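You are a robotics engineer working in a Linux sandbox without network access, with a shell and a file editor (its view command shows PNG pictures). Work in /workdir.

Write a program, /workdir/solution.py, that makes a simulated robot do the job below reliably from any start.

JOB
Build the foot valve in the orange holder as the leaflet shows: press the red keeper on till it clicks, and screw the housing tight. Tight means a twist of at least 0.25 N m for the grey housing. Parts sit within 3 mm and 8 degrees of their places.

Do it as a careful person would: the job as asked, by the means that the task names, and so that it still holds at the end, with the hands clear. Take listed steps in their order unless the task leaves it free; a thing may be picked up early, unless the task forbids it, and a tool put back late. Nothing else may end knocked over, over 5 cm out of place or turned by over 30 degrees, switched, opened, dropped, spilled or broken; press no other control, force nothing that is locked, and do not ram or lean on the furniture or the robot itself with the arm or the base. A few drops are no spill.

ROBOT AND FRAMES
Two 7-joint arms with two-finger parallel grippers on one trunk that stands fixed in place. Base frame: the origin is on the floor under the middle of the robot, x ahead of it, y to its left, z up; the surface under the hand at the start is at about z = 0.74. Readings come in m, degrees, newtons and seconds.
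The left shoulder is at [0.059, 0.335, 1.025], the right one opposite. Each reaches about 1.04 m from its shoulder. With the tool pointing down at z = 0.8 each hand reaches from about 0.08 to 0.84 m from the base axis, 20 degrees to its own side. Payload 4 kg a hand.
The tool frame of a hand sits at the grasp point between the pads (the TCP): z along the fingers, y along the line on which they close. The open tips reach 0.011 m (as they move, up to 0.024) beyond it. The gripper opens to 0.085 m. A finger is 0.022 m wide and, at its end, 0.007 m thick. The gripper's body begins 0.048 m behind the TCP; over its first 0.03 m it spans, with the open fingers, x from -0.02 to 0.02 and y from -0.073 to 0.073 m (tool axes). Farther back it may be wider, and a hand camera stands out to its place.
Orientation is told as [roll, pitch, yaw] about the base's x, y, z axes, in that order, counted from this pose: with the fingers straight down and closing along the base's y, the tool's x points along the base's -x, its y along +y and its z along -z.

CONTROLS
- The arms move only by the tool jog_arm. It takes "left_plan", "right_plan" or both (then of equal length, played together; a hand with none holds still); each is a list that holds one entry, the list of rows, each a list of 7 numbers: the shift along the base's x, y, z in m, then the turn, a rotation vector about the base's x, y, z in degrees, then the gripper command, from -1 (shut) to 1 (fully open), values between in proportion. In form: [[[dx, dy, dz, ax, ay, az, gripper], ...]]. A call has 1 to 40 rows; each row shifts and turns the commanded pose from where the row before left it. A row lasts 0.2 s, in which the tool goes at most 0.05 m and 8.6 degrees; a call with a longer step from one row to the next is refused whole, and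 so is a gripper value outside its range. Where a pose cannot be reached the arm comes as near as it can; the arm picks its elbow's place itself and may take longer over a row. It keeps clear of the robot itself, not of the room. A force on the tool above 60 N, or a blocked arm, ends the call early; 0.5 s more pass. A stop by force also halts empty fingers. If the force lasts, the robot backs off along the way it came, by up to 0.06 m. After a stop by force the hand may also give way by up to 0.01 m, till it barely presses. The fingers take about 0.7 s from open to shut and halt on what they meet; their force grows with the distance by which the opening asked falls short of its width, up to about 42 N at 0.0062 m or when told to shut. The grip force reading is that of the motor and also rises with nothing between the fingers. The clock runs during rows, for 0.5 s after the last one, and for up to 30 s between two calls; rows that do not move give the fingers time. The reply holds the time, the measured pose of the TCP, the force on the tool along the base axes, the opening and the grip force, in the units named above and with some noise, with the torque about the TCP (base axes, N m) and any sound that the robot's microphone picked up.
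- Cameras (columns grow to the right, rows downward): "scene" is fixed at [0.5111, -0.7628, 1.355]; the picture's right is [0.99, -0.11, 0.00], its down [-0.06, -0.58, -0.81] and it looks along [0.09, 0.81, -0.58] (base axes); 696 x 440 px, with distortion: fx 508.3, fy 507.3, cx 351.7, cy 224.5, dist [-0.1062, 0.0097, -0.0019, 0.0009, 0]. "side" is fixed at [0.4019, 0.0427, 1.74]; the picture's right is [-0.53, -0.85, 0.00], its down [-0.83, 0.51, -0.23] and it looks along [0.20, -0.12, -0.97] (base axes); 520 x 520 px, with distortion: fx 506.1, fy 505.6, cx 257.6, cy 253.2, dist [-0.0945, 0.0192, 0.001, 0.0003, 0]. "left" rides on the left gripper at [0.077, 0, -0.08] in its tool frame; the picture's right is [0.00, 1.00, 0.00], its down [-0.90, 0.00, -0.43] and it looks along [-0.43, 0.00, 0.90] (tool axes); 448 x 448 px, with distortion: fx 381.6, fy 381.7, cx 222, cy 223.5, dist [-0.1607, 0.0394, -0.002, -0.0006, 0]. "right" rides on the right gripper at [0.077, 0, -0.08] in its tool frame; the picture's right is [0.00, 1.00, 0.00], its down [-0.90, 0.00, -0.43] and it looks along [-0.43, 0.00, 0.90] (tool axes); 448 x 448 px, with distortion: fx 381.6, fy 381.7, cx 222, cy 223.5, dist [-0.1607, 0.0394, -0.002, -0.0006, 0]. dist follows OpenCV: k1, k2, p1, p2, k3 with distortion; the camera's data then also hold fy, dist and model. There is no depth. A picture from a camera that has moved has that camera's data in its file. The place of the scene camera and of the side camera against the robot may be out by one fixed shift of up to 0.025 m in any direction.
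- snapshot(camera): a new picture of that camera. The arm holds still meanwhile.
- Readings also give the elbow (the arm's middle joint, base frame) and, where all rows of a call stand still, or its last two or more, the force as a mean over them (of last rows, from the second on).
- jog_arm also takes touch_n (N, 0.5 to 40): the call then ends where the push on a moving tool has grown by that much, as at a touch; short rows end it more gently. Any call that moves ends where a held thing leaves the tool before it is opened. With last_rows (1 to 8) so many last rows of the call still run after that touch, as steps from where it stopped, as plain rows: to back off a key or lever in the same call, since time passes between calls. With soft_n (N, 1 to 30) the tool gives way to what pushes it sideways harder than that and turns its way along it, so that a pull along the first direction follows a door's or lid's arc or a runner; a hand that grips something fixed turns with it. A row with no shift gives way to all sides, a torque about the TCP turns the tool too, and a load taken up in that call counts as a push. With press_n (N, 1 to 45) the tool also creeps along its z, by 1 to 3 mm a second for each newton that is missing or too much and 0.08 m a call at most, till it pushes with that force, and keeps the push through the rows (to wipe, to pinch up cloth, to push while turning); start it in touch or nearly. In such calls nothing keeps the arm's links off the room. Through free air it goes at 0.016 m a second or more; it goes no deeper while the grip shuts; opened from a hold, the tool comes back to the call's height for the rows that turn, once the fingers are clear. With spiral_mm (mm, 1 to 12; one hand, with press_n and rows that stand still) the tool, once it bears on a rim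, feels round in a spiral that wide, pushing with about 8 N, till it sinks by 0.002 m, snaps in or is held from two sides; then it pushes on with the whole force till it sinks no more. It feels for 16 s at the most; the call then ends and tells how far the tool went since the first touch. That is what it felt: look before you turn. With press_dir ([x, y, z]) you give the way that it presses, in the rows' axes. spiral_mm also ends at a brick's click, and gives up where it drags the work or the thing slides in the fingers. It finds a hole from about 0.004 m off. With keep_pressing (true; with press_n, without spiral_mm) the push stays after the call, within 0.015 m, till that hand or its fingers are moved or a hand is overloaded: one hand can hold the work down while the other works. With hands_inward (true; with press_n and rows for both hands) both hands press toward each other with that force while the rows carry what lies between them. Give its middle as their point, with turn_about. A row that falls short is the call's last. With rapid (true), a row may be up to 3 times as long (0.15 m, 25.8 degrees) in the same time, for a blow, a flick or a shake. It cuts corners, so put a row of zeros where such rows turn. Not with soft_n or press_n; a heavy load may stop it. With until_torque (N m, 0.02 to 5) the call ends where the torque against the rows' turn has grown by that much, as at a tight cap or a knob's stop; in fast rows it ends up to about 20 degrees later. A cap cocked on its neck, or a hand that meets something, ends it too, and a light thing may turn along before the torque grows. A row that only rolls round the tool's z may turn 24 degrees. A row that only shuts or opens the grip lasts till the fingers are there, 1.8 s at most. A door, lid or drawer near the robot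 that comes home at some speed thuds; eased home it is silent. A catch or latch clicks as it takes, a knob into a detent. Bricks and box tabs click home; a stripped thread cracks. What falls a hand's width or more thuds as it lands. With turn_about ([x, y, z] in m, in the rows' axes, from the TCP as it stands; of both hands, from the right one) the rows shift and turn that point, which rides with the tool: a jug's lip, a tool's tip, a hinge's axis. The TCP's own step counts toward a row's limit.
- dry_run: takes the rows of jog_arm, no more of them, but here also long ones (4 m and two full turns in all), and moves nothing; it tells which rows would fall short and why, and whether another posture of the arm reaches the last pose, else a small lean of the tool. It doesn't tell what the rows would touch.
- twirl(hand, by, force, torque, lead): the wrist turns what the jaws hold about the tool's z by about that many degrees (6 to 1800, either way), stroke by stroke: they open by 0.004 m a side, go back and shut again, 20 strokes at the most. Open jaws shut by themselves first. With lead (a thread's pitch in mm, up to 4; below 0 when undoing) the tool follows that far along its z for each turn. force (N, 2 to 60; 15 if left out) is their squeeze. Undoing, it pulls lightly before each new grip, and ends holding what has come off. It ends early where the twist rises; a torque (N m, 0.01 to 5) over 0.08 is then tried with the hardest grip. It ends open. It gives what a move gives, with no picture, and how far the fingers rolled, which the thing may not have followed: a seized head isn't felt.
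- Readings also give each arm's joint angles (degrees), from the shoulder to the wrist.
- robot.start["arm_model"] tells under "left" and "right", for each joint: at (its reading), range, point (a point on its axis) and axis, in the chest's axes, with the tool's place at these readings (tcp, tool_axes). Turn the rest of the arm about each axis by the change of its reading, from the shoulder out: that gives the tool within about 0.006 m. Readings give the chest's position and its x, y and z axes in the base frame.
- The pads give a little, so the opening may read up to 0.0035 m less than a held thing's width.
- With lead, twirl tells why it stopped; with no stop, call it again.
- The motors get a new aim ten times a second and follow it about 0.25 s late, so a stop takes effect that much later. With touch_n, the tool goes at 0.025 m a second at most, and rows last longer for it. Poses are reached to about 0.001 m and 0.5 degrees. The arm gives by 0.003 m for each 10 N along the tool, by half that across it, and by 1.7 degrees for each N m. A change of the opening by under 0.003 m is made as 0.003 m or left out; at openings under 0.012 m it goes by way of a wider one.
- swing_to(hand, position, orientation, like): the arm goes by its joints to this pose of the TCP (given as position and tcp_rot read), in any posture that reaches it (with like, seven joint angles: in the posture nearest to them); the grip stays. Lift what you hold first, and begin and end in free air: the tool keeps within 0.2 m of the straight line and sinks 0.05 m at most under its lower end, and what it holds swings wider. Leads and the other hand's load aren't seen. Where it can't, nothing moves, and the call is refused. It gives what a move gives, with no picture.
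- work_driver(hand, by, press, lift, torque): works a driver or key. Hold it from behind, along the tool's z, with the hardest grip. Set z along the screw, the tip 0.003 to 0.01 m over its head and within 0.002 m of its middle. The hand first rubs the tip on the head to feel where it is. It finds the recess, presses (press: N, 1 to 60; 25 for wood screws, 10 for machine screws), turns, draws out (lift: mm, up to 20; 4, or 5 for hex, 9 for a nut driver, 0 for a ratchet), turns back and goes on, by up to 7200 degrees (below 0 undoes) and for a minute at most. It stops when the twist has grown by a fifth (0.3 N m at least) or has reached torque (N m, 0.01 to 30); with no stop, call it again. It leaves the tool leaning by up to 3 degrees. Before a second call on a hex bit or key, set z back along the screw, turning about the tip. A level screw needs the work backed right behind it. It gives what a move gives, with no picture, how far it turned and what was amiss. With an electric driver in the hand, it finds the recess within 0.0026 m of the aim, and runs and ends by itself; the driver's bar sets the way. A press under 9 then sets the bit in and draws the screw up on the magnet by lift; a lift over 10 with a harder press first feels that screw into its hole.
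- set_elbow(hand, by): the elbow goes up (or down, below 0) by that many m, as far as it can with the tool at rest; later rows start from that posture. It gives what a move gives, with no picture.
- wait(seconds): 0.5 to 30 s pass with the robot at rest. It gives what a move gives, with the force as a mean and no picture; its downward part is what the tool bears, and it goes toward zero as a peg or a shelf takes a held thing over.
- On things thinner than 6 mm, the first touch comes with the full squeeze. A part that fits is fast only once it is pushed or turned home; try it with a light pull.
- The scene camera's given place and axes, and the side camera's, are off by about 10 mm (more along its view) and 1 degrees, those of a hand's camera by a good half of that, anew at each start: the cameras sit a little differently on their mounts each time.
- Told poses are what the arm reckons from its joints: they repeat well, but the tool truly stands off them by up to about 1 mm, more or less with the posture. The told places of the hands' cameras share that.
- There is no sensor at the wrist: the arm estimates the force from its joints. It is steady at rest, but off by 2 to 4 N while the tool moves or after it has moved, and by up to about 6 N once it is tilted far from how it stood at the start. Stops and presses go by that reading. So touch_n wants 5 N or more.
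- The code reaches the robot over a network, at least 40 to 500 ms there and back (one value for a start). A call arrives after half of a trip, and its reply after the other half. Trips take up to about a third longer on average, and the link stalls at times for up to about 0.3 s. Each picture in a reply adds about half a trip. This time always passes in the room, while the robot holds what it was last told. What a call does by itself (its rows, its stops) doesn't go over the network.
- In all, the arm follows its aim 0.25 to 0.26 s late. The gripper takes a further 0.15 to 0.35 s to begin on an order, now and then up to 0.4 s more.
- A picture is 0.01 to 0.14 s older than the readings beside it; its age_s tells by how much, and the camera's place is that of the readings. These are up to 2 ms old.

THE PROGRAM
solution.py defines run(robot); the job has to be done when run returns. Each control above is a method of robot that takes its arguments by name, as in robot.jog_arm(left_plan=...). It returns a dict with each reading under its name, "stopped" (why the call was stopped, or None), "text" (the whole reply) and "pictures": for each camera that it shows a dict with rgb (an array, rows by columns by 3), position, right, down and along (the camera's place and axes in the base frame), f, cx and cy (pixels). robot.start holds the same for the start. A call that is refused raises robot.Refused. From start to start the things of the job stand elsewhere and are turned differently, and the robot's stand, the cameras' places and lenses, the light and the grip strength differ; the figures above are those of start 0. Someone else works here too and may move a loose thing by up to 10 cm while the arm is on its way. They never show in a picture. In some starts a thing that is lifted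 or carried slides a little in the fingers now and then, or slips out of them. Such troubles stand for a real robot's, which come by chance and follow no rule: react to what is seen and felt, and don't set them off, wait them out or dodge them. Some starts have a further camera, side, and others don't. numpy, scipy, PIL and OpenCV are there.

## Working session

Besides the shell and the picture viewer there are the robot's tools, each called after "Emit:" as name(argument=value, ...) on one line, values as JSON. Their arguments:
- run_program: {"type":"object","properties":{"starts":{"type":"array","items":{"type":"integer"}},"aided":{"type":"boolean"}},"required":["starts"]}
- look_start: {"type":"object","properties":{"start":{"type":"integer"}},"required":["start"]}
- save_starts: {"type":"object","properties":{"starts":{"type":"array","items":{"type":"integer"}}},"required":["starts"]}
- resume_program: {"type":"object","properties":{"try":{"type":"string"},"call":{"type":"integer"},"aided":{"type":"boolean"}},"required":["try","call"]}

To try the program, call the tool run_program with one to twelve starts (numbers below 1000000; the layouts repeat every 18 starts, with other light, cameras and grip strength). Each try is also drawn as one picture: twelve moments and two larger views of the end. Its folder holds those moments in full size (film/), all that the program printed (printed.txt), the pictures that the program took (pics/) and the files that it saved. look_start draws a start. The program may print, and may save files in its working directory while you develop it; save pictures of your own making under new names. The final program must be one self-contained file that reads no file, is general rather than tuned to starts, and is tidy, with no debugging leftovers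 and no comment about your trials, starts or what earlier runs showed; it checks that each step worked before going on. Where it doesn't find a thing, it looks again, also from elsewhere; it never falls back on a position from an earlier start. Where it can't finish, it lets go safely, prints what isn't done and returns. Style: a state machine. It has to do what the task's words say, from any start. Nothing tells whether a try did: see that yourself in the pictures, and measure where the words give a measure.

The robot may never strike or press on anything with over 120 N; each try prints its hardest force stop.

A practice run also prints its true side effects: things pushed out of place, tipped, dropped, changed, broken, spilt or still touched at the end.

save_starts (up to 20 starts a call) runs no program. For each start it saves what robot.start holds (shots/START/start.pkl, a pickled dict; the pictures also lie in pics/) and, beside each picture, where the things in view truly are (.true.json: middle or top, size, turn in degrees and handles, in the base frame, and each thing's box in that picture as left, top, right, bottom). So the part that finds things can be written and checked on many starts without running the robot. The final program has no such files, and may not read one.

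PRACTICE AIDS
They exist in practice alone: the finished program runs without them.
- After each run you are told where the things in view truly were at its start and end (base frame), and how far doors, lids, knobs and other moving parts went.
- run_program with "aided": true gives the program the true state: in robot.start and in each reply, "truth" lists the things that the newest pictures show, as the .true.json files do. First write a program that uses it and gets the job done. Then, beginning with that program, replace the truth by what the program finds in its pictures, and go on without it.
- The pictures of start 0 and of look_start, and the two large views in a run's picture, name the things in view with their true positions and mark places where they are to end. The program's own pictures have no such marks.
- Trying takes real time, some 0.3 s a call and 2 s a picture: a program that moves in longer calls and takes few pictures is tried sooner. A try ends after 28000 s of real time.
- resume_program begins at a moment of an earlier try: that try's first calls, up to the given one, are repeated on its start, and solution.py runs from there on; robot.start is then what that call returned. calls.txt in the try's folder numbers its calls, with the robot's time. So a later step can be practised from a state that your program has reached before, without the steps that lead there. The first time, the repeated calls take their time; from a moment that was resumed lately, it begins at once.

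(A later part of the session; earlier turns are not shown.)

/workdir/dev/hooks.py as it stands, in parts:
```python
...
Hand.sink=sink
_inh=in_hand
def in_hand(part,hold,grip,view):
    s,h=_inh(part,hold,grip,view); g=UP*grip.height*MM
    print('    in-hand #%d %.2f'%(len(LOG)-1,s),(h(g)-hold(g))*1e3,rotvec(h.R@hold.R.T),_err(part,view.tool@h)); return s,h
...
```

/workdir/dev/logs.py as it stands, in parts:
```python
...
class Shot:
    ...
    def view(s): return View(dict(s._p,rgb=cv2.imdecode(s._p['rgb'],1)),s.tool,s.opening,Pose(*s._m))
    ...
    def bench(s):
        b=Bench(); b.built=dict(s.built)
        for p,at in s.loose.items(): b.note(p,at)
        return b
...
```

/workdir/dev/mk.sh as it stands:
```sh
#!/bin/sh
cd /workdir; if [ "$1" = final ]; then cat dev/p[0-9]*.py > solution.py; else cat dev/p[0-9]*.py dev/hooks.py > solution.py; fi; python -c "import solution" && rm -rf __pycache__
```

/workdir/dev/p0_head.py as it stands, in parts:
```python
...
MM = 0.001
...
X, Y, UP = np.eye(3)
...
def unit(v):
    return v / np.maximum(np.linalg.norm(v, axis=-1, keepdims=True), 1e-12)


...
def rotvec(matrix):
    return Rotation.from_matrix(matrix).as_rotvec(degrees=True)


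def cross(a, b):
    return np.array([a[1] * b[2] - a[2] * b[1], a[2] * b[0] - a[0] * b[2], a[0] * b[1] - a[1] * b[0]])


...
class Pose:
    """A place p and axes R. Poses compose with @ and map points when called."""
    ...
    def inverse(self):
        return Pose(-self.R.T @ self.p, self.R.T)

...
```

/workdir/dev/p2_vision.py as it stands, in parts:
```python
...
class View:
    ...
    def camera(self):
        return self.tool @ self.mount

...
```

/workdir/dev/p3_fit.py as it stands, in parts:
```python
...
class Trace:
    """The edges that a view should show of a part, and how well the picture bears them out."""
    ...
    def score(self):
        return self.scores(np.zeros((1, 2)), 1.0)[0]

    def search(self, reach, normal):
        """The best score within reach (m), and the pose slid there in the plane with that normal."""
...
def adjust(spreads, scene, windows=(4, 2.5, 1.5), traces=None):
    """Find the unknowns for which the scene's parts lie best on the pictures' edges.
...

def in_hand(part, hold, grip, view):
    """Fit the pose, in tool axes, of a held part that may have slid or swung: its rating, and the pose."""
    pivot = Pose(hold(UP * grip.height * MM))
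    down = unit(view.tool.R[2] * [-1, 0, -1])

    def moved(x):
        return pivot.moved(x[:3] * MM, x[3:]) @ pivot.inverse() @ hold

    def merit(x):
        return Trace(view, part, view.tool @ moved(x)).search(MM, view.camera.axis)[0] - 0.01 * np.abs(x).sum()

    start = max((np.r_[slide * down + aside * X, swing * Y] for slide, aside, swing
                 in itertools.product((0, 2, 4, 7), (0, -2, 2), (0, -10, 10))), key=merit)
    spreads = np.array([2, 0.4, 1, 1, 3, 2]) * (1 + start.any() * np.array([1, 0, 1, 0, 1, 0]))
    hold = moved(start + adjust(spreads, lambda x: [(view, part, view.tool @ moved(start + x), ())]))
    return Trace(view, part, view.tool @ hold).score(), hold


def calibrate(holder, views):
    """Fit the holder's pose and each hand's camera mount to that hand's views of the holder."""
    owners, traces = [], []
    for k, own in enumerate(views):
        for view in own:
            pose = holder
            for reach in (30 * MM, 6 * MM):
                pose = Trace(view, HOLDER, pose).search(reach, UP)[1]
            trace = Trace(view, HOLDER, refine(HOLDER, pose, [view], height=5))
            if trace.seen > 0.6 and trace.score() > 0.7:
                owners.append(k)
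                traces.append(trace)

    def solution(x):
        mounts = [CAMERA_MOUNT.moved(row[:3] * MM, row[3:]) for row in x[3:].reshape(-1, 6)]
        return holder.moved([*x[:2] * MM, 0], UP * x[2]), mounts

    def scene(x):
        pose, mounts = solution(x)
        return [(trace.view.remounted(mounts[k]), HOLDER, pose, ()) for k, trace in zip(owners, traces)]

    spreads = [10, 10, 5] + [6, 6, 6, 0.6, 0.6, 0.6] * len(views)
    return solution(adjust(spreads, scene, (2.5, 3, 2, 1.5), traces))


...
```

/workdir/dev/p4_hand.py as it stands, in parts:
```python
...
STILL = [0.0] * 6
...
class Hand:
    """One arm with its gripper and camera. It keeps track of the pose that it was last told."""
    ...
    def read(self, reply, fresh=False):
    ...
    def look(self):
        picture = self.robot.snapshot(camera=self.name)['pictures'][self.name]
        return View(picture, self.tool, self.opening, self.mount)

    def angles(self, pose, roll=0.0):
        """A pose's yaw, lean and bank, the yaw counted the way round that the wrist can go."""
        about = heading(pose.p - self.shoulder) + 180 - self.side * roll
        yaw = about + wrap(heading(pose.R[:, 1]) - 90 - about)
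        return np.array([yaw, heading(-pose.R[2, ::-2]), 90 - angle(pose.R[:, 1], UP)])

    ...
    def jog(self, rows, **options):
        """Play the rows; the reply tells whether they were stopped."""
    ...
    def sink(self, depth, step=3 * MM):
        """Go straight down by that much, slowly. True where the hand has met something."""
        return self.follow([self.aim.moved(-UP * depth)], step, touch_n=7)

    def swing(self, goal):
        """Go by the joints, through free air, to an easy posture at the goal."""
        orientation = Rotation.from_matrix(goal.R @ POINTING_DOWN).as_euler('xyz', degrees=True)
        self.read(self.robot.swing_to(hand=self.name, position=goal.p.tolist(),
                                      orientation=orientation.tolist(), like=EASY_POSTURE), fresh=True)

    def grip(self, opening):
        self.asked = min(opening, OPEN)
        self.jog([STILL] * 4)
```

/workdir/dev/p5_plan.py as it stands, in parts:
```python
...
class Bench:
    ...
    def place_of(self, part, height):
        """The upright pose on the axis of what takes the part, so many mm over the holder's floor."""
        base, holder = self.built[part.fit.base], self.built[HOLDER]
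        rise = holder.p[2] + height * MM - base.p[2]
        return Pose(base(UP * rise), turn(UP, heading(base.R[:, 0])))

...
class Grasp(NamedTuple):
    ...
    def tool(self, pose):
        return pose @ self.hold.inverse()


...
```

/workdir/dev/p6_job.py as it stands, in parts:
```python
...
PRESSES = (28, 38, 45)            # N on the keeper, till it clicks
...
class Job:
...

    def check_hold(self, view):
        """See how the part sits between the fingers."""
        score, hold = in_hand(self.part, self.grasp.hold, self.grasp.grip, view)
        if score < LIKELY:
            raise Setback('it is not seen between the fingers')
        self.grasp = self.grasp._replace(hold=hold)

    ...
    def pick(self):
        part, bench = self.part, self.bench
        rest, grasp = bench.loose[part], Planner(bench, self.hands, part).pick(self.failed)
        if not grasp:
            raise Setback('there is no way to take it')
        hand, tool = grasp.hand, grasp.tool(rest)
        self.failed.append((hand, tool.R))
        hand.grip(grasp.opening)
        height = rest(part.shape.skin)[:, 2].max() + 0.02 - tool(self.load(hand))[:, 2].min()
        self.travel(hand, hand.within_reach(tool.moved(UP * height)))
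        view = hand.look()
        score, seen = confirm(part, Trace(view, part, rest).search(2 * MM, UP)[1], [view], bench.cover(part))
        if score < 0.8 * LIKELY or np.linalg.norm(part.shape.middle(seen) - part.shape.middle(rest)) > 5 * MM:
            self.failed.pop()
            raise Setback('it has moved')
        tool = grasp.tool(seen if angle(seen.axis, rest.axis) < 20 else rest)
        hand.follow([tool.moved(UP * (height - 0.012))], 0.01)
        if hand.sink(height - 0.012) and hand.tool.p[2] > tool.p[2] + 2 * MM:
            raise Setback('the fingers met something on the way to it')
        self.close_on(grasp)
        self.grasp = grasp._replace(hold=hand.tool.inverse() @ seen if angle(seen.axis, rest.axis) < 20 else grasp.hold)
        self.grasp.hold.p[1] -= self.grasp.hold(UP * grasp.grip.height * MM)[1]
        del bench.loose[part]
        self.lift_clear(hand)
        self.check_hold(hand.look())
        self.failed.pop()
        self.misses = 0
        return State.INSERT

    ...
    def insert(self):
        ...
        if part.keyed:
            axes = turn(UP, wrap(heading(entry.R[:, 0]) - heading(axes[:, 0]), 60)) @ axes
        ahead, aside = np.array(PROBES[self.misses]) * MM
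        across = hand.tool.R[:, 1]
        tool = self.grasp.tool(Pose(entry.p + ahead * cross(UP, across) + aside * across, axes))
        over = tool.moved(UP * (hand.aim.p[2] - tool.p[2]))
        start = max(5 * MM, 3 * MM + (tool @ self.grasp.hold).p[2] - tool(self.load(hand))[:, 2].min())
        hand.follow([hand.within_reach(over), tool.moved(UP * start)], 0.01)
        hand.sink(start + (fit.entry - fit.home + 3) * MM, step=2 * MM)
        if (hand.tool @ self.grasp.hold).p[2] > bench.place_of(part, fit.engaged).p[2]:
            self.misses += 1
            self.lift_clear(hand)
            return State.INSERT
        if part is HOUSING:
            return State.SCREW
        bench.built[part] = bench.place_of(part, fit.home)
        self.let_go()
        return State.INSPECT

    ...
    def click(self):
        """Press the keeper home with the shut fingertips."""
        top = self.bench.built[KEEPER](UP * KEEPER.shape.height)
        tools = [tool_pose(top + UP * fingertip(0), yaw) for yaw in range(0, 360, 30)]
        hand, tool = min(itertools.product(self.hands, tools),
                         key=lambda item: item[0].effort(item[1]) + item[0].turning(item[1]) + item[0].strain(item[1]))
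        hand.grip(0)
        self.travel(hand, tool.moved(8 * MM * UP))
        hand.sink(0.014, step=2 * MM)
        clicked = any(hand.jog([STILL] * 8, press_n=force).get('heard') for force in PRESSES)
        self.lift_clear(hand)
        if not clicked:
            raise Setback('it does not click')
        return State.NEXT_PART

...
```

View /tmp/a.png

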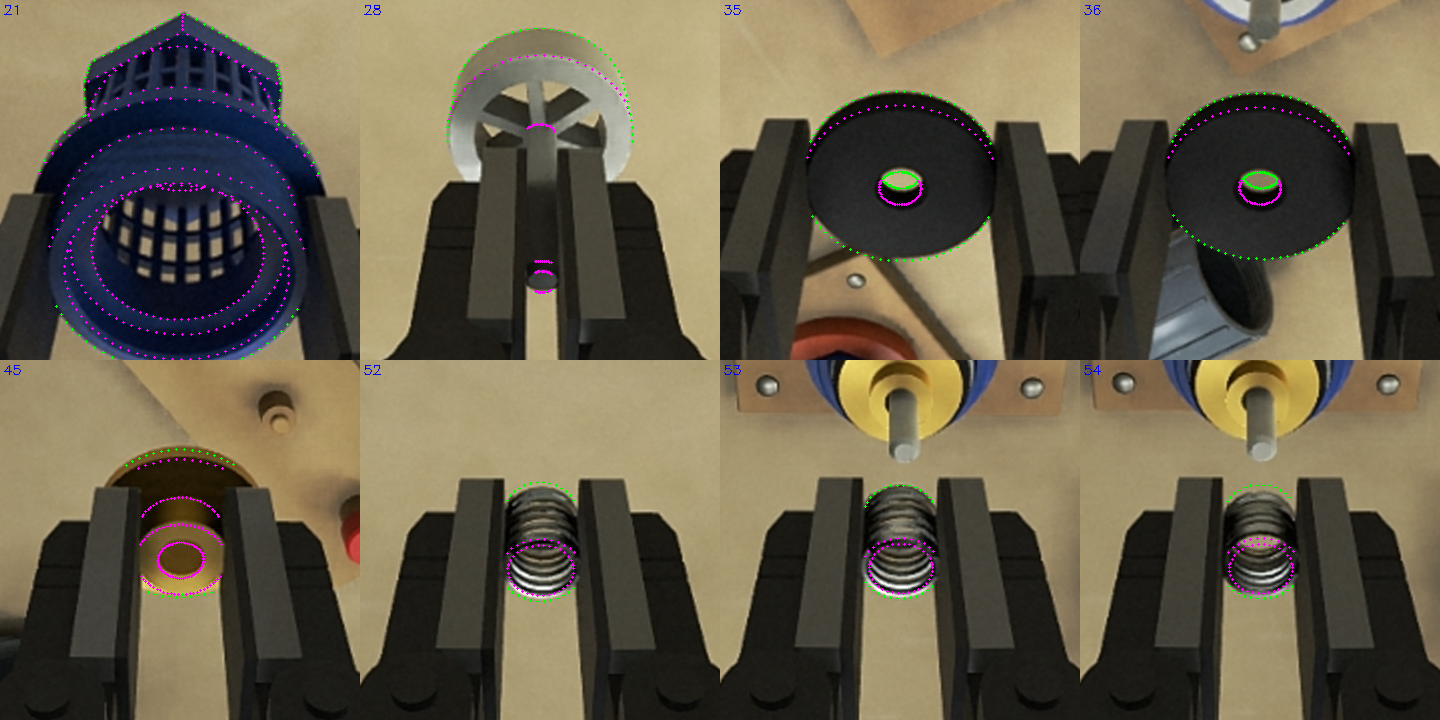

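```bash
cd /workdir; python - <<'E'
p='dev/p3_fit.py'; s=open(p).read()
a=s.index('def in_hand('); b=s.index('def calibrate(')
s=s[:a]+'''def in_hand(part, hold, grip, view, felt=False):
    """Fit the pose, in tool axes, of a held part that may have slid or swung: its rating, and the pose.

    One picture hardly tells how far off a small part is. So a small shift is taken to be across the
    line of sight, a large one to be a slide downward, and either to be level if the height was felt.
    """
    pivot = Pose(hold(UP * grip.height * MM))
    down = unit(view.tool.R[2] * [-1, 0, -1])
    way = cross(Y, down) if felt else down

    def moved(x):
        return pivot.moved((x[0] * way + x[1] * Y) * MM, x[2:]) @ pivot.inverse() @ hold

    def merit(x):
        trace = Trace(view, part, view.tool @ moved(x))
        return trace.search(0.7 * MM, view.camera.axis)[0] - 0.01 * np.abs(x).sum() - 0.05 * x.any()

    start = max((np.array([slide, 0, 0, swing, 0]) for slide, swing
                 in itertools.product((0, -2, 2, -4, 4, 6, 9), (0, -10, 10, -20, 20))), key=merit)
    if not felt and not start[0]:
        way = cross(Y, unit(pivot.p - view.mount.p))
    spreads = [1.5, 0.4, 0.5, 4 if start.any() else 1.5, 2]
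    hold = moved(start + adjust(spreads, lambda x: [(view, part, view.tool @ moved(start + x), ())]))
    return Trace(view, part, view.tool @ hold).score(), hold


'''+s[b:]
open(p,'w').write(s)
p='dev/p6_job.py'; s=open(p).read()
s=s.replace('''    def check_hold(self, view):''','''    def check_hold(self, view, felt=False):''').replace("self.grasp.grip, view)","self.grasp.grip, view, felt)")
s=s.replace('''        view = hand.look()
        self.check_hold(view)
''','''        view = hand.look()
        self.check_hold(view, felt=self.misses > 0)
''')
s=s.replace('''        hand.sink(start + (fit.entry - fit.home + 3) * MM, step=2 * MM)
        if (hand.tool @ self.grasp.hold).p[2] > bench.place_of(part, fit.engaged).p[2]:
            self.misses += 1
''','''        if not hand.sink(start + 4 * MM, step=MM):
            hand.sink((fit.entry - fit.home - 1) * MM, step=2 * MM)
        held = hand.tool @ self.grasp.hold
        if held.p[2] > bench.place_of(part, fit.engaged).p[2]:
            felt = held.moved(UP * (entry.p[2] - 0.8 * MM - held.p[2]))
            self.grasp, self.misses = self.grasp._replace(hold=hand.tool.inverse() @ felt), self.misses + 1
''')
s=s.replace('''        clicked = any(hand.jog([STILL] * 8, press_n=force).get('heard') for force in PRESSES)
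''','''        clicked = any(hand.jog([STILL] * 8, press_n=force).get('heard') for force in PRESSES)
        hand.back_off()
''')
open(p,'w').write(s)
p='dev/p4_hand.py'; s=open(p).read()
s=s.replace('''    def swing(''','''    def back_off(self):
        """Rise out of a press, in which the arm has given way, and take the pose anew."""
        self.read(self.jog([[0, 0, 5 * MM, 0, 0, 0]] * 6 + [STILL]), fresh=True)

    def swing(''')
open(p,'w').write(s)
p='dev/hooks.py'; s=open(p).read()
s=s.replace("def in_hand(part,hold,grip,view):\n    s,h=_inh(part,hold,grip,view)","def in_hand(part,hold,grip,view,felt=False):\n    s,h=_inh(part,hold,grip,view,felt)")
s=s.replace("_inh=in_hand",'''_follow=Hand.follow
def follow(h,poses,*a,**k):
    try: return _follow(h,poses,*a,**k)
    except Setback:
        print('    HELD',(h.tool.p-poses[-1].p)*1e3,rotvec(h.tool.R@poses[-1].R.T),'at',h.tool.p*1e3,h.angles(h.tool),'F',h.force,CUR['last'].get(h.name+'_joint angles'),CUR['last']['text'][:150].replace('\\n',' ')); raise
Hand.follow=follow
_inh=in_hand''')
open(p,'w').write(s)
E
dev/mk.sh
```

```text
(no output)
```

Emit:
run_program(starts=[3], aided=true)

```text
start 3: the program ran to its end; ended at 660 s after 364 calls; force stops 0; side effects: none; picture: runs/025_start3/film.png
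truly, at the start (base frame, m): blue strainer middle [0.586, 0.196, 0.769], turned -28.0 degrees; stemmed seat middle [0.503, -0.214, 0.764], turned 127.0 degrees; rubber disc middle [0.694, 0.212, 0.761], turned -93.0 degrees; brass flange middle [0.65, -0.085, 0.764], turned -127.0 degrees; steel spring middle [0.615, -0.278, 0.747], turned 53.0 degrees; black o-ring middle [0.698, 0.287, 0.761], turned -93.0 degrees; red keeper middle [0.584, -0.173, 0.764], turned -127.0 degrees; grey housing middle [0.442, -0.075, 0.766], turned -173.0 degrees; long bobbin strip middle [0.617, -0.129, 0.751], turned -127.0 degrees; short bobbin strip middle [0.696, 0.25, 0.751], turned -93.0 degrees; foot valve leaflet middle [0.86, 0.003, 0.873], turned -92.0 degrees
truly, at the end (base frame, m): blue strainer middle [0.568, 0.05, 0.779], turned -29.0 degrees; stemmed seat middle [0.568, 0.05, 0.826], turned 123.0 degrees; rubber disc middle [0.569, 0.051, 0.816], turned -94.0 degrees; brass flange middle [0.569, 0.05, 0.824], turned -129.0 degrees; steel spring middle [0.57, 0.05, 0.836], turned 49.0 degrees; black o-ring middle [0.569, 0.05, 0.798], turned -90.0 degrees; red keeper middle [0.568, 0.05, 0.85], turned -173.0 degrees; grey housing middle [0.568, 0.05, 0.842], turned 49.0 degrees; short bobbin strip middle [0.696, 0.25, 0.751], turned -93.0 degrees
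in-hand #64 1.23 [-0. -0. -0.] [-0.  -0.1  0. ] err [0.1 0.6 0.5] tilt 0/2
    refine #64 strainer 1.19 moved [-0.1  0.1  0.1] at [0.6 0.2 0.2] tilt 0.3 err [ 0.   0.3 -0. ] tilt 0/0
    sink False went 16.3 of 16.6 side [ 0.1 -0.4] bottom 54.2 F [-0.8  1.7  3.9]
    sink True went -0.1 of 11.0 side [ 0.  -0.4] bottom 54.1 F [-1.4  2.3  2.9]
o-ring/INSPECT call 295 t 415 cpu 32
    refine #66 o-ring 1.15 moved [ 0.1 -0.   0.6] at [ 0.6  0.1 46.6] tilt 0.8 err [0.1 0.2 0.5] tilt 1/0
o-ring/NEXT_PART call 301 t 418 cpu 33
housing/LOCATE call 301 t 418 cpu 33
    find #68 housing ('1.18', [441.0, -75.0, 766.0], 90) err [-0.6  0.3  0.1] tilt 90/90
housing/PICK call 307 t 423 cpu 33
    plan left w 52.2 open 70 [ 6.9 35.  -0. ] phi 55
    sink False went 42.2 of 42.5 side [-1.1 -0.6]  F [ 1.7  0.7 -0.1]
    closed 51.2 force 19.5 calls 1
    in-hand #70 0.80 [ 0.7 -0.3  0.6] [0.  0.6 0.8] err [-0.4 -0.1 -0.7] tilt 89/90
housing/INSERT call 317 t 452 cpu 42
housing/SET_DOWN call 317 t 452 cpu 42
    in-hand #71 1.08 [-0.1  0.1 -0.1] [ 0.  -0.3 -0.1] err [ 0.3 -0.5  0.2] tilt 0/1
    sink True went 7.8 of 14.0 side [0.5 0. ] bottom -9.6 F [-0.2 -0.2 -0.4]
housing/LOCATE call 325 t 467 cpu 43
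    find #73 housing ('1.09', [406.0, 41.0, 782.0], 0) err [0.5 0.8 0.4] tilt 0/0
housing/PICK call 331 t 471 cpu 44
    plan right w 38 open 56 [180.  -0.  -0.] phi 0
    sink False went 26.7 of 26.7 side [-0.4  1. ]  F [ 1.8  1.6 -0.8]
    closed 37.6 force 19.5 calls 1
    in-hand #75 0.99 [0.  0.3 0. ] [ 0.  -0.3  0. ] err [-0.4 -1.2 -0.2] tilt 0/0
housing/INSERT call 343 t 493 cpu 44
    in-hand #76 1.15 [0. 0. 0.] [0.  0.  0.2] err [-0.3 -0.8 -0.7] tilt 0/1
    refine #76 strainer 0.96 moved [-0.5 -0.8  0. ] at [ 0.2 -0.7  0.2] tilt 0.3 err [-0.4 -0.6 -0. ] tilt 0/0
    sink False went 6.0 of 9.0 side [0.  0.3] bottom 57.1 F [0.5 0.3 1.8]
    sink True went -2.6 of 8.0 side [0.4 0.4] bottom 57.2 F [1.5 0.4 0.3]
housing/SCREW call 349 t 502 cpu 45
    twirl 860.0 [0.566, 0.0505, 0.8899]
    stop: the twist at the wrist rose to the torque asked for
    twirl 579.0 [0.5659, 0.0514, 0.8877]
    stop: the twist at the wrist rose to the torque asked for
    twirl 2.0 [0.566, 0.0511, 0.8878]
housing/INSPECT call 354 t 652 cpu 45
    refine #78 housing 1.08 moved [0.2 0.4 0.6] at [ 1.   0.9 49.6] tilt 0.8 err [ 0.2  0.6 -0. ] tilt 1/0
housing/NEXT_PART call 360 t 655 cpu 45
-/FINISH call 360 t 655 cpu 45
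The foot valve is built: the keeper has clicked and the housing is tight.
```

```bash
cd /workdir; ls; ls dev; wc -l dev/p*.py dev/hooks.py; cat runs/025_start3/printed.txt | head -150
```

```text
dev
pics
runs
shots
solution.py
start0
base.py
calib.pkl
data.py
e1.py
e2.py
e3.py
e4.py
e5.py
e6.py
e7.py
e8.py
e9.py
exp_arm.py
g1.py
geo0.py
geo1.py
geo2.py
geo3.py
geo4.py
geo5.py
geofit.py
holders.json
holders.py
hooks.py
known.pkl
layouts.py
lib.py
logs.py
mk.sh
mont.py
p0_head.py
p1_shapes.py
p2_vision.py
p3_fit.py
p4_hand.py
p5_plan.py
p6_job.py
showlog.py
   88 dev/p0_head.py
  155 dev/p1_shapes.py
   99 dev/p2_vision.py
  296 dev/p3_fit.py
  188 dev/p4_hand.py
  229 dev/p5_plan.py
  422 dev/p6_job.py
   87 dev/hooks.py
 1564 total
strainer/SURVEY call 0 t 0 cpu 0
strainer/CALIBRATE call 28 t 37 cpu 1
    holder [567.6  50.1 750. ] [ 1.2  2.1 -1.3 -0.  -0.8 -0.5] [-1.5 -0.7  5.8  0.2 -0.2  0.2]
strainer/TAKE_STOCK call 62 t 92 cpu 3
    find #17 housing ('1.34', [440.0, -74.0, 766.0], 90) 
    find #17 strainer ('1.83', [586.0, 196.0, 769.0], 0) 
    find #17 seat ('1.18', [502.0, -210.0, 764.0], 0) 
    find #17 o-ring ('1.28', [697.0, 287.0, 761.0], 0) 
    find #17 disc ('1.45', [694.0, 212.0, 761.0], 0) 
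    find #17 flange ('1.57', [649.0, -85.0, 764.0], 0) 
    find #17 keeper ('1.23', [580.0, -172.0, 764.0], 0) 
    find #17 spring ('0.89', [614.0, -276.0, 747.0], 0) 
strainer/LOCATE call 62 t 92 cpu 21
    find #19 strainer ('1.67', [586.0, 196.0, 769.0], 0) err [-0.4 -0.1 -0.3] tilt 0/0
strainer/PICK call 70 t 120 cpu 22
    plan left w 40.6 open 59 [181.8   0.    0. ] phi 0
    sink False went 15.7 of 15.3 side [-0.1  0.8]  F [-0.9  0.6 -1.4]
    closed 40.5 force 19.5 calls 1
    in-hand #21 1.54 [ 0.  -0.1  0. ] [-0.3 -0.   0.6] err [-0.5 -0.  -0.7] tilt 0/0
strainer/INSERT call 80 t 134 cpu 23
    in-hand #22 1.56 [ 0. -0.  0.] [-0.1  0.  -0.1] err [-0.2  0.5 -0.8] tilt 0/0
    refine #22 holder 1.50 moved [0.1 0.1 0.3] at [0.1 0.1 0.3] tilt 0.0 
    sink False went 9.4 of 9.0 side [0.1 0.2] bottom 5.9 F [-0.6 -0.4 -2.6]
    sink True went 6.4 of 9.0 side [0.2 0.1] bottom -0.2 F [0.  2.  0.7]
strainer/INSPECT call 89 t 149 cpu 23
    refine #24 strainer 1.78 moved [0.5 0.1 0.2] at [0.7 0.1 0.2] tilt 0.3 err [ 0.1  0.2 -0.1] tilt 0/0
strainer/NEXT_PART call 95 t 152 cpu 23
seat/LOCATE call 95 t 152 cpu 23
    find #26 seat ('1.25', [501.0, -214.0, 764.0], 0) err [-1.6  0.2 -0.2] tilt 0/0
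seat/PICK call 103 t 160 cpu 24
    plan right w 6 open 24 [180.   0.  -0.] phi 0
    sink False went 27.8 of 28.4 side [0.2 0.5]  F [1.9 0.7 0.4]
    closed 6.0 force 30.9 calls 1
    in-hand #28 0.94 [0.  0.2 0. ] [-0.1 -0.2 -0. ] err [-0.8 -0.3  0.1] tilt 0/0
seat/INSERT call 113 t 174 cpu 25
    in-hand #29 1.10 [-0.  0. -0.] [-0.  -0.1  0.1] err [-1.  -0.3 -0.8] tilt 0/0
    refine #29 strainer 1.56 moved [-0.4 -0.8 -0.2] at [ 0.2 -0.7 -0. ] tilt 0.3 err [-0.3 -0.6 -0.3] tilt 0/0
    sink False went 8.0 of 9.0 side [0.4 0.1] bottom 55.0 F [2.6 0.6 1.3]
    sink False went 2.4 of 5.0 side [0.1 0.1] bottom 51.7 F [1.8 0.1 3.2]
seat/INSPECT call 122 t 188 cpu 25
    refine #31 seat 1.41 moved [ 0.4 -0.4 -0.3] at [ 0.5 -0.1 51.7] tilt 1.0 err [-0.6 -0.2 -0.5] tilt 1/0
seat/NEXT_PART call 128 t 191 cpu 25
disc/LOCATE call 128 t 191 cpu 25
    find #33 disc ('1.38', [694.0, 212.0, 761.0], 0) err [-0.2  0.4  0.1] tilt 0/0
disc/PICK call 136 t 200 cpu 26
    plan left w 32 open 50 [240.  -0.  -0.] phi 0
    sink False went 12.3 of 11.9 side [0.3 0.5]  F [ 0.8  2.5 -1.7]
    closed 31.3 force 9.5 calls 1
    in-hand #35 1.39 [-0.1 -0.2 -0.1] [ 0.1  2.1 -0. ] err [-0.9  0.5 -0.8] tilt 2/0
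disc/INSERT call 146 t 214 cpu 26
    in-hand #36 1.29 [-0.  -0.1 -0. ] [ 0.1  0.1 -0.1] err [-0.6  0.2 -0. ] tilt 0/2
    refine #36 seat 1.10 moved [ 0.2 -0.1  0.1] at [ 1.  -0.6 51.8] tilt 0.5 err [-0.3 -0.3 -0.4] tilt 0/0
    sink False went 11.2 of 10.5 side [-0.7 -0.3] bottom 95.1 F [-0.1  1.  -1. ]
    sink True went 29.2 of 35.0 side [ 0.5 -0.1] bottom 66.6 F [0.4 0.8 0.7]
disc/INSPECT call 155 t 232 cpu 26
    refine #38 disc 1.31 moved [ 0.9 -0.2 -0.2] at [ 1.6 -0.4 63.8] tilt 1.3 err [ 0.2 -0.3 -0.1] tilt 1/0
disc/NEXT_PART call 161 t 234 cpu 27
flange/LOCATE call 161 t 234 cpu 27
    find #40 flange ('1.65', [650.0, -85.0, 764.0], 0) err [-0.3 -0.   0. ] tilt 0/0
flange/PICK call 167 t 239 cpu 27
    plan right w 13.8 open 32 [195.   0.   0.] phi 0
    sink False went 13.1 of 13.3 side [ 0.6 -1.1]  F [ 1.6  2.  -0.5]
    closed 13.9 force 18.7 calls 1
    in-hand #42 1.87 [0.  0.2 0. ] [ 0.  -0.7  0. ] err [-0.1 -0.2 -0.5] tilt 1/0
flange/INSERT call 179 t 259 cpu 28
    in-hand #43 1.90 [0. 0. 0.] [ 0.  -0.1  0. ] err [ 0.2 -0.3  0.1] tilt 0/1
    refine #43 seat 0.86 moved [-0.6 -0.5  0.1] at [-0.1 -0.7 51.8] tilt 1.0 err [-1.1 -0.7 -0.4] tilt 1/0
    sink False went 8.7 of 9.0 side [ 0.1 -0.5] bottom 96.4 F [0.7 2.7 0.6]
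    sink False went 27.5 of 30.0 side [ 0.5 -0.3] bottom 68.7 F [1.6 0.9 3.2]
flange/INSPECT call 188 t 275 cpu 28
    refine #45 flange 1.51 moved [ 0.8 -0.6  0.6] at [ 1.5 -0.9 69.6] tilt 0.2 err [0.1 0.2 0.6] tilt 0/0
flange/NEXT_PART call 194 t 278 cpu 29
spring/LOCATE call 194 t 278 cpu 29
    find #47 spring ('1.12', [614.0, -277.0, 747.0], 0) err [-0.7  1.1  0.3] tilt 0/0
spring/PICK call 200 t 283 cpu 29
    plan right w 12 open 30 [180.  -0.  -0.] phi 0
    sink False went 19.2 of 18.8 side [ 0.1 -0.3]  F [1.8 0.6 1.5]
    closed 12.4 force 19.4 calls 1
    in-hand #49 1.15 [0.1 0.4 0. ] [0.  0.4 0. ] err [-0.2 -0.2 -0.2] tilt 1/0
spring/INSERT call 210 t 297 cpu 29
    in-hand #50 1.18 [ 0. -0.  0.] [-0.   0.3  0. ] err [-1.  -0.3 -0.3] tilt 0/0
    refine #50 seat 0.95 moved [-0.9 -0.3  0. ] at [-0.3 -0.4 51.7] tilt 0.9 err [-1.4 -0.5 -0.4] tilt 1/0
    sink False went 9.1 of 9.0 side [0.5 0.3] bottom 95.8 F [ 2.7  1.1 -0.7]
    sink False went 17.1 of 20.0 side [0.5 0.7] bottom 78.8 F [0.7 1.8 3.3]
spring/INSPECT call 219 t 313 cpu 29
    refine #52 spring 1.35 moved [ 0.2  0.7 -0.3] at [ 1.1  0.4 78.7] tilt 0.6 err [-0.3 -0.5 -0.1] tilt 1/0
spring/NEXT_PART call 225 t 316 cpu 30
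keeper/LOCATE call 225 t 316 cpu 30
    find #54 keeper ('1.53', [583.0, -173.0, 764.0], 0) err [-0.7  0.4 -0.2] tilt 0/0
keeper/PICK call 231 t 320 cpu 30
    plan right w 17.8 open 36 [195.   0.  -0.] phi 0
    sink False went 17.6 of 17.3 side [ 0.2 -0.3]  F [2.4 0.8 0.4]
    closed 17.7 force 18.5 calls 1
    in-hand #56 1.09 [0.1 0.2 0.1] [-0.   7.2  0. ] err [-0.1 -0.2 -0.1] tilt 7/0
keeper/INSERT call 241 t 333 cpu 31
    in-hand #57 1.20 [0.  0.2 0. ] [-0. -0.  0.] err [-0.8 -0.2 -0.9] tilt 0/7
    refine #57 seat 0.87 moved [-0.6 -0.1  0. ] at [-0.1 -0.3 51.7] tilt 0.8 err [-1.2 -0.3 -0.4] tilt 1/0
    sink False went 9.3 of 9.6 side [0.3 0.2] bottom 96.2 F [0.7 2.6 2.6]
    sink False went -0.2 of 3.0 side [1.2 0.4] bottom 96.2 F [0.1 2.  7. ]
keeper/INSPECT call 250 t 347 cpu 31
    refine #59 keeper 1.53 moved [-0.5  0.8 -1.3] at [ 0.7  0.2 94.7] tilt 0.5 err [-0.7 -0.6 -1.5] tilt 1/0
keeper/CLICK call 256 t 350 cpu 31
    sink True went 7.0 of 14.0 side [ 1.1 -0.5]  F [-1.  -0.6 -0.7]
    heard snap
keeper/NEXT_PART call 266 t 369 cpu 31
o-ring/LOCATE call 266 t 369 cpu 31
    find #61 o-ring ('1.31', [697.0, 287.0, 761.0], 0) err [-0.6  0.3 -0.1] tilt 0/0
o-ring/PICK call 272 t 374 cpu 32
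    plan left w 49.6 open 68 [225.   0.  -0.] phi 0
    sink False went 16.7 of 16.6 side [ 0.3 -0.1]  F [ 0.4  1.1 -1.4]
    closed 49.6 force 0.7 calls 5
    in-hand #63 1.29 [ 0.  -0.2  0. ] [-0.  -1.3 -0. ] err [ 0.3  0.9 -0.3] tilt 1/0
o-ring/INSERT call 286 t 395 cpu 32
    in-hand #64 1.23 [-0. -0. -0.] [-0.  -0.1  0. ] err [0.1 0.6 0.5] tilt 0/2
    refine #64 strainer 1.19 moved [-0.1  0.1  0.1] at [0.6 0.2 0.2] tilt 0.3 err [ 0.   0.3 -0. ] tilt 0/0
    sink False went 16.3 of 16.6 side [ 0.1 -0.4] bottom 54.2 F [-0.8  1.7  3.9]
    sink True went -0.1 of 11.0 side [ 0.  -0.4] bottom 54.1 F [-1.4  2.3  2.9]
o-ring/INSPECT call 295 t 415 cpu 32
    refine #66 o-ring 1.15 moved [ 0.1 -0.   0.6] at [ 0.6  0.1 46.6] tilt 0.8 err [0.1 0.2 0.5] tilt 1/0
o-ring/NEXT_PART call 301 t 418 cpu 33
housing/LOCATE call 301 t 418 cpu 33
    find #68 housing ('1.18', [441.0, -75.0, 766.0], 90) err [-0.6  0.3  0.1] tilt 90/90
housing/PICK call 307 t 423 cpu 33
    plan left w 52.2 open 70 [ 6.9 35.  -0. ] phi 55
    sink False went 42.2 of 42.5 side [-1.1 -0.6]  F [ 1.7  0.7 -0.1]
    closed 51.2 force 19.5 calls 1
    in-hand #70 0.80 [ 0.7 -0.3  0.6] [0.  0.6 0.8] err [-0.4 -0.1 -0.7] tilt 89/90
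housing/INSERT call 317 t 452 cpu 42
housing/SET_DOWN call 317 t 452 cpu 42
    in-hand #71 1.08 [-0.1  0.1 -0.1] [ 0.  -0.3 -0.1] err [ 0.3 -0.5  0.2] tilt 0/1
    sink True went 7.8 of 14.0 side [0.5 0. ] bottom -9.6 F [-0.2 -0.2 -0.4]
housing/LOCATE call 325 t 467 cpu 43
    find #73 housing ('1.09', [406.0, 41.0, 782.0], 0) err [0.5 0.8 0.4] tilt 0/0
housing/PICK call 331 t 471 cpu 44
    plan right w 38 open 56 [180.  -0.  -0.] phi 0
    sink False went 26.7 of 26.7 side [-0.4  1. ]  F [ 1.8  1.6 -0.8]
    closed 37.6 force 19.5 calls 1
    in-hand #75 0.99 [0.  0.3 0. ] [ 0.  -0.3  0. ] err [-0.4 -1.2 -0.2] tilt 0/0
housing/INSERT call 343 t 493 cpu 44
    in-hand #76 1.15 [0. 0. 0.] [0.  0.  0.2] err [-0.3 -0.8 -0.7] tilt 0/1
    refine #76 strainer 0.96 moved [-0.5 -0.8  0. ] at [ 0.2 -0.7  0.2] tilt 0.3 err [-0.4 -0.6 -0. ] tilt 0/0
    sink False went 6.0 of 9.0 side [0.  0.3] bottom 57.1 F [0.5 0.3 1.8]
    sink True went -2.6 of 8.0 side [0.4 0.4] bottom 57.2 F [1.5 0.4 0.3]
housing/SCREW call 349 t 502 cpu 45
    twirl 860.0 [0.566, 0.0505, 0.8899]
    stop: the twist at the wrist rose to the torque asked for
    twirl 579.0 [0.5659, 0.0514, 0.8877]
    stop: the twist at the wrist rose to the torque asked for
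    twirl 2.0 [0.566, 0.0511, 0.8878]
housing/INSPECT call 354 t 652 cpu 45
```

```bash
cd /workdir/dev; cat p0_head.py p1_shapes.py
```

```text
"""Build the foot valve in the orange holder, in the order of the leaflet."""
import copy
import functools
import itertools
import math
from enum import Enum, auto
from typing import NamedTuple

import cv2
import numpy as np
from scipy.spatial.transform import Rotation

MM = 0.001
TABLE = 0.74
X, Y, UP = np.eye(3)
POINTING_DOWN = np.diag([-1.0, 1.0, -1.0])


# ---------------------------------------------------------------- geometry

def unit(v):
    return v / np.maximum(np.linalg.norm(v, axis=-1, keepdims=True), 1e-12)


def turn(axis, degrees=1.0):
    """The rotation matrix for the rotation vector axis * degrees."""
    return cv2.Rodrigues(np.asarray(axis, float) * math.radians(degrees))[0]


def rotvec(matrix):
    return Rotation.from_matrix(matrix).as_rotvec(degrees=True)


def cross(a, b):
    return np.array([a[1] * b[2] - a[2] * b[1], a[2] * b[0] - a[0] * b[2], a[0] * b[1] - a[1] * b[0]])


def angle(a, b):
    return math.degrees(math.atan2(math.hypot(*cross(a, b)), a @ b))


def heading(v):
    return math.degrees(math.atan2(v[1], v[0]))


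def wrap(degrees, period=360):
    return (degrees + period / 2) % period - period / 2


def align(a, b):
    """The smallest rotation that takes the direction a to the direction b."""
    axis = cross(a, b)
    return turn(unit(axis) if np.linalg.norm(axis) > 1e-9 else X, angle(a, b))


class Pose:
    """A place p and axes R. Poses compose with @ and map points when called."""

    def __init__(self, p, R=np.eye(3)):
        self.p, self.R = np.array(p, float), R

    def __call__(self, points):
        return points @ self.R.T + self.p

    def __matmul__(self, other):
        return Pose(self(other.p), self.R @ other.R)

    @property
    def axis(self):
        return self.R[:, 2]

    def inverse(self):
        return Pose(-self.R.T @ self.p, self.R.T)

    def moved(self, shift, spin=(0, 0, 0)):
        return Pose(self.p + shift, turn(spin) @ self.R)


def tool_pose(position, yaw=0.0, lean=0.0, bank=0.0):
    """A tool that leans its fingers away from its camera's side; without bank it closes level."""
    return Pose(position, turn(UP, yaw) @ turn(X, bank) @ turn(Y, -lean) @ POINTING_DOWN)


def fingertip(opening):
    """How far the tips reach beyond the TCP: the fingers swing on links as they close."""
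    return math.sqrt(0.0575 ** 2 - (opening / 2 - 0.0055) ** 2) - 0.033


# ---------------------------------------------------------------- the parts' shapes

class Shape:
    """A turned solid. Its section is a loop of (radius, height[, is hexagonal]) in mm."""

    def __init__(self, section):
        corners = np.array([(*corner, 0)[:3] for corner in section], float) * [MM, MM, 1]
        self.section = corners
        self.radius, self.height = corners[:, 0].max(), corners[:, 1].max()
        self.bulk = math.hypot(self.radius, self.height / 2)
        loop = np.vstack([
            np.linspace(a, b, math.ceil(np.hypot(*(b - a)[:2]) / (2.5 * MM)), endpoint=False)
            for a, b in zip(corners, np.roll(corners, -1, 0))])
        around = np.linspace(0, 2 * np.pi, 72 if self.radius > 10 * MM else 36, endpoint=False)
        radii = loop[:, :1] * (1 + loop[:, 2:] * self._hex_bulge(around))
        mesh = np.dstack([radii * np.cos(around), radii * np.sin(around), loop[:, 1:2] + 0 * radii])
        ahead, beside = np.roll(mesh, -1, 0), np.roll(mesh, -1, 1)
        across = np.roll(ahead, -1, 1)
        normals = np.cross(beside - ahead, across - mesh)
        area = np.linalg.norm(normals, axis=2) / 2
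        normals = unit(normals)
        chosen = np.searchsorted(np.cumsum(area), np.linspace(0.001, 0.999, 500) * area.sum())
        self.skin = ((mesh + ahead + beside + across) / 4).reshape(-1, 3)[chosen]
        self.skin_normals = normals.reshape(-1, 3)[chosen]
        ends = np.vstack([beside, ahead]).reshape(-1, 3)
        starts = np.vstack([mesh, mesh]).reshape(-1, 3)
        sides = np.stack([np.vstack([normals, normals]).reshape(-1, 3),
                          np.vstack([np.roll(normals, 1, 0), np.roll(normals, 1, 1)]).reshape(-1, 3)])
        length = np.linalg.norm(ends - starts, axis=1)
        real = (length > 1e-5) & (np.linalg.norm(sides, axis=2).min(0) > 0.5)
        self.middles, self.tangents = ((starts + ends) / 2)[real], unit(ends - starts)[real]
        self.lengths, self.sides = length[real], sides[:, real]
        self.outward = unit(self.sides.sum(0))
        self.creased = (self.sides[0] * self.sides[1]).sum(1) < 0.8

    @staticmethod
    def _hex_bulge(around):
        return 1 / np.cos(around % (np.pi / 3) - np.pi / 6) - 1

    def middle(self, pose):
        return pose(UP * self.height / 2)

    def lowest(self, pose):
        lean = math.hypot(*pose.axis[:2])
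        return pose.p[2] + (self.section[:, 1] * pose.axis[2] - self.section[:, 0] * lean).min()

    def resting(self, place, level, tilt=0.0, azimuth=0.0):
        """The pose with its middle over the place, tipped toward the azimuth, on a surface at the level."""
        pose = Pose(np.zeros(3), turn(UP, azimuth) @ turn(Y, tilt))
        return pose.moved([*(place - self.middle(pose))[:2], level - self.lowest(pose)])

    def nudged(self, pose, shift, spin=(0, 0, 0)):
        """The pose shifted, and turned about the shape's middle."""
        offset = self.middle(pose) - pose.p
        return pose.moved(shift + offset - turn(spin) @ offset, spin)

    def contains(self, points):
        radius, z = np.hypot(points[..., 0], points[..., 1]), points[..., 2]
        bulge = self._hex_bulge(np.arctan2(points[..., 1], points[..., 0]))
        inside = np.zeros(z.shape, bool)
        for (r0, z0, hex0), (r1, z1, hex1) in zip(self.section, np.roll(self.section, -1, 0)):
            if z0 != z1:
                wall = (r0 + (r1 - r0) * (z - z0) / (z1 - z0)) * (1 + hex0 * hex1 * bulge)
                inside ^= ((z0 > z) != (z1 > z)) & (radius < wall)
        return inside

    def blocks(self, points, directions):
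        """Whether the rays from the points pass through the solid."""
        nearest = ((UP * self.height / 2 - points) * directions).sum(1, keepdims=True)
        first, last = np.maximum(nearest - self.bulk, 0), np.maximum(nearest + self.bulk, 0)
        steps = first + (last - first) * np.linspace(0.01, 1, 30) ** 1.3
        return self.contains(points[:, None] + directions[:, None] * steps[..., None]).any(1)

    def edges(self, eye):
        """The edges seen from the eye, and which of them border on the background."""
        sight = unit(eye - self.middles)
        facing = (self.sides * sight).sum(2) > 0
        grazing = facing[0] != facing[1]
        index = np.flatnonzero(grazing | (self.creased & facing[0]))
        lifted = self.middles[index] + 0.3 * MM * self.outward[index]
        seen = ~self.blocks(lifted, sight[index])
        index, lifted = index[seen], lifted[seen]
        return index, grazing[index] & ~self.blocks(lifted, -sight[index])


def ring_section(radius, wall):
    around = np.radians(np.arange(-90, 270, 30))
    return [(radius + wall * math.cos(a), wall + wall * math.sin(a)) for a in around]


class Grip(NamedTuple):
    """A way to hold a part across its axis, in mm and degrees."""
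    width: float
    height: float                 # of the spot that is held, over the part's bottom
    depth: float = 7              # how far the fingertips may go past that spot
    floor: float = -math.inf      # the height that they have to stay above
    lean: float = 180             # how far they may lean from the axis when the part is fitted


class Fit(NamedTuple):
    """Where a part goes: on what, and the heights of its bottom over the holder's floor, in mm."""
    base: 'Part'
    entry: float                  # it meets the base
    engaged: float                # it may be let go
    home: float


class Part(NamedTuple):
    """A part: how it looks, at which tilts it can rest, how to hold it and where it goes."""
    name: str
    colour: str
    shape: Shape
    tilts: tuple = (0,)
    grips: tuple = ()
    fit: Fit = None
    keyed: bool = False


HOLDER = Part(
    'holder', 'orange', Shape([(20.5, 0, 1), (33.7, 0), (33.7, 9.7), (21.3, 9.8, 1), (20.5, 9, 1)]), keyed=True)
STRAINER = Part(
    'strainer', 'blue',
    Shape([(0, 0), (20, 0, 1), (20, 11, 1), (19.9, 11), (19.9, 41.5), (25.5, 41.5), (25.5, 45.5),
           (20.3, 45.5), (20.3, 57.5), (17.5, 57.5), (17.5, 51.5), (14, 51.5), (14, 11), (0, 11)]),
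    (0, 85, 180), (Grip(40.6, 55, 8, 46.5, 30), Grip(51, 43.5, lean=0)), Fit(HOLDER, 10, 3, 0), keyed=True)
SEAT = Part(
    'seat', 'white', Shape([(0, 0), (16.8, 0), (16.8, 11), (3, 11), (3, 46.7), (2, 47.7), (0, 47.7)]),
    (0, 90, 111), (Grip(6, 35, 8, 13),), Fit(STRAINER, 58, 54.5, 52))
DISC = Part(
    'disc', 'black', Shape([(3.4, 0), (16, 0), (16, 4.3), (3.4, 4.3)]),
    (0,), (Grip(32, 3.3, 5.3, lean=20),), Fit(SEAT, 100, 80, 64))
FLANGE = Part(
    'flange', 'brass', Shape([(3.5, 0), (13.9, 0), (13.9, 3), (6.9, 3), (6.9, 10), (3.5, 10)]),
    (0, 135, 180), (Grip(13.8, 8.8, 5, 3.6, 20), Grip(27.8, 1.5, 5)), Fit(SEAT, 100, 85, 69))
SPRING = Part(
    'spring', 'steel', Shape([(4.9, 0), (6, 0), (6, 14.5), (4.9, 14.5)]),
    (0, 90), (Grip(12, 8, 5),), Fit(SEAT, 100, 90, 79))
KEEPER = Part(
    'keeper', 'red', Shape([(3.2, 0), (8.9, 0), (8.9, 9.5), (0, 9.5), (0, 7), (3.2, 7)]),
    (0, 90, 180), (Grip(17.8, 5.5, 6.5),), Fit(SEAT, 100, 98, 96))
O_RING = Part(
    'o-ring', 'black', Shape(ring_section(22.9, 1.9)),
    (0,), (Grip(49.6, 1.9, 10.9, lean=10),), Fit(STRAINER, 58, 62, 46))
HOUSING = Part(
    'housing', 'grey',
    Shape([(21, 0), (26.1, 0), (26.1, 48.5), (19, 60.5), (19, 84.7), (16, 84.7), (16, 60), (21, 48)]),
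    (0, 90, 180), (Grip(38, 73, 10, 61.5, 0), Grip(52.2, 34, lean=-1)), Fit(STRAINER, 58, 60, 49))
PARTS = (STRAINER, SEAT, DISC, FLANGE, SPRING, KEEPER, O_RING, HOUSING)

PLATE, PLATE_TOP, SCREWS = np.array([0.09, 0.11]), TABLE + 10 * MM, np.array([0.035, 0.045])
STRIPS = {(DISC, O_RING): np.array([0.15, 0.06]), (FLANGE, KEEPER): np.array([0.165, 0.06])}
STRIP_TOP, BOBBIN_TOP = TABLE + 8 * MM, TABLE + 19 * MM
LEAFLET_LEAN, LEAFLET_WIDTH = math.radians(35), 0.42
```

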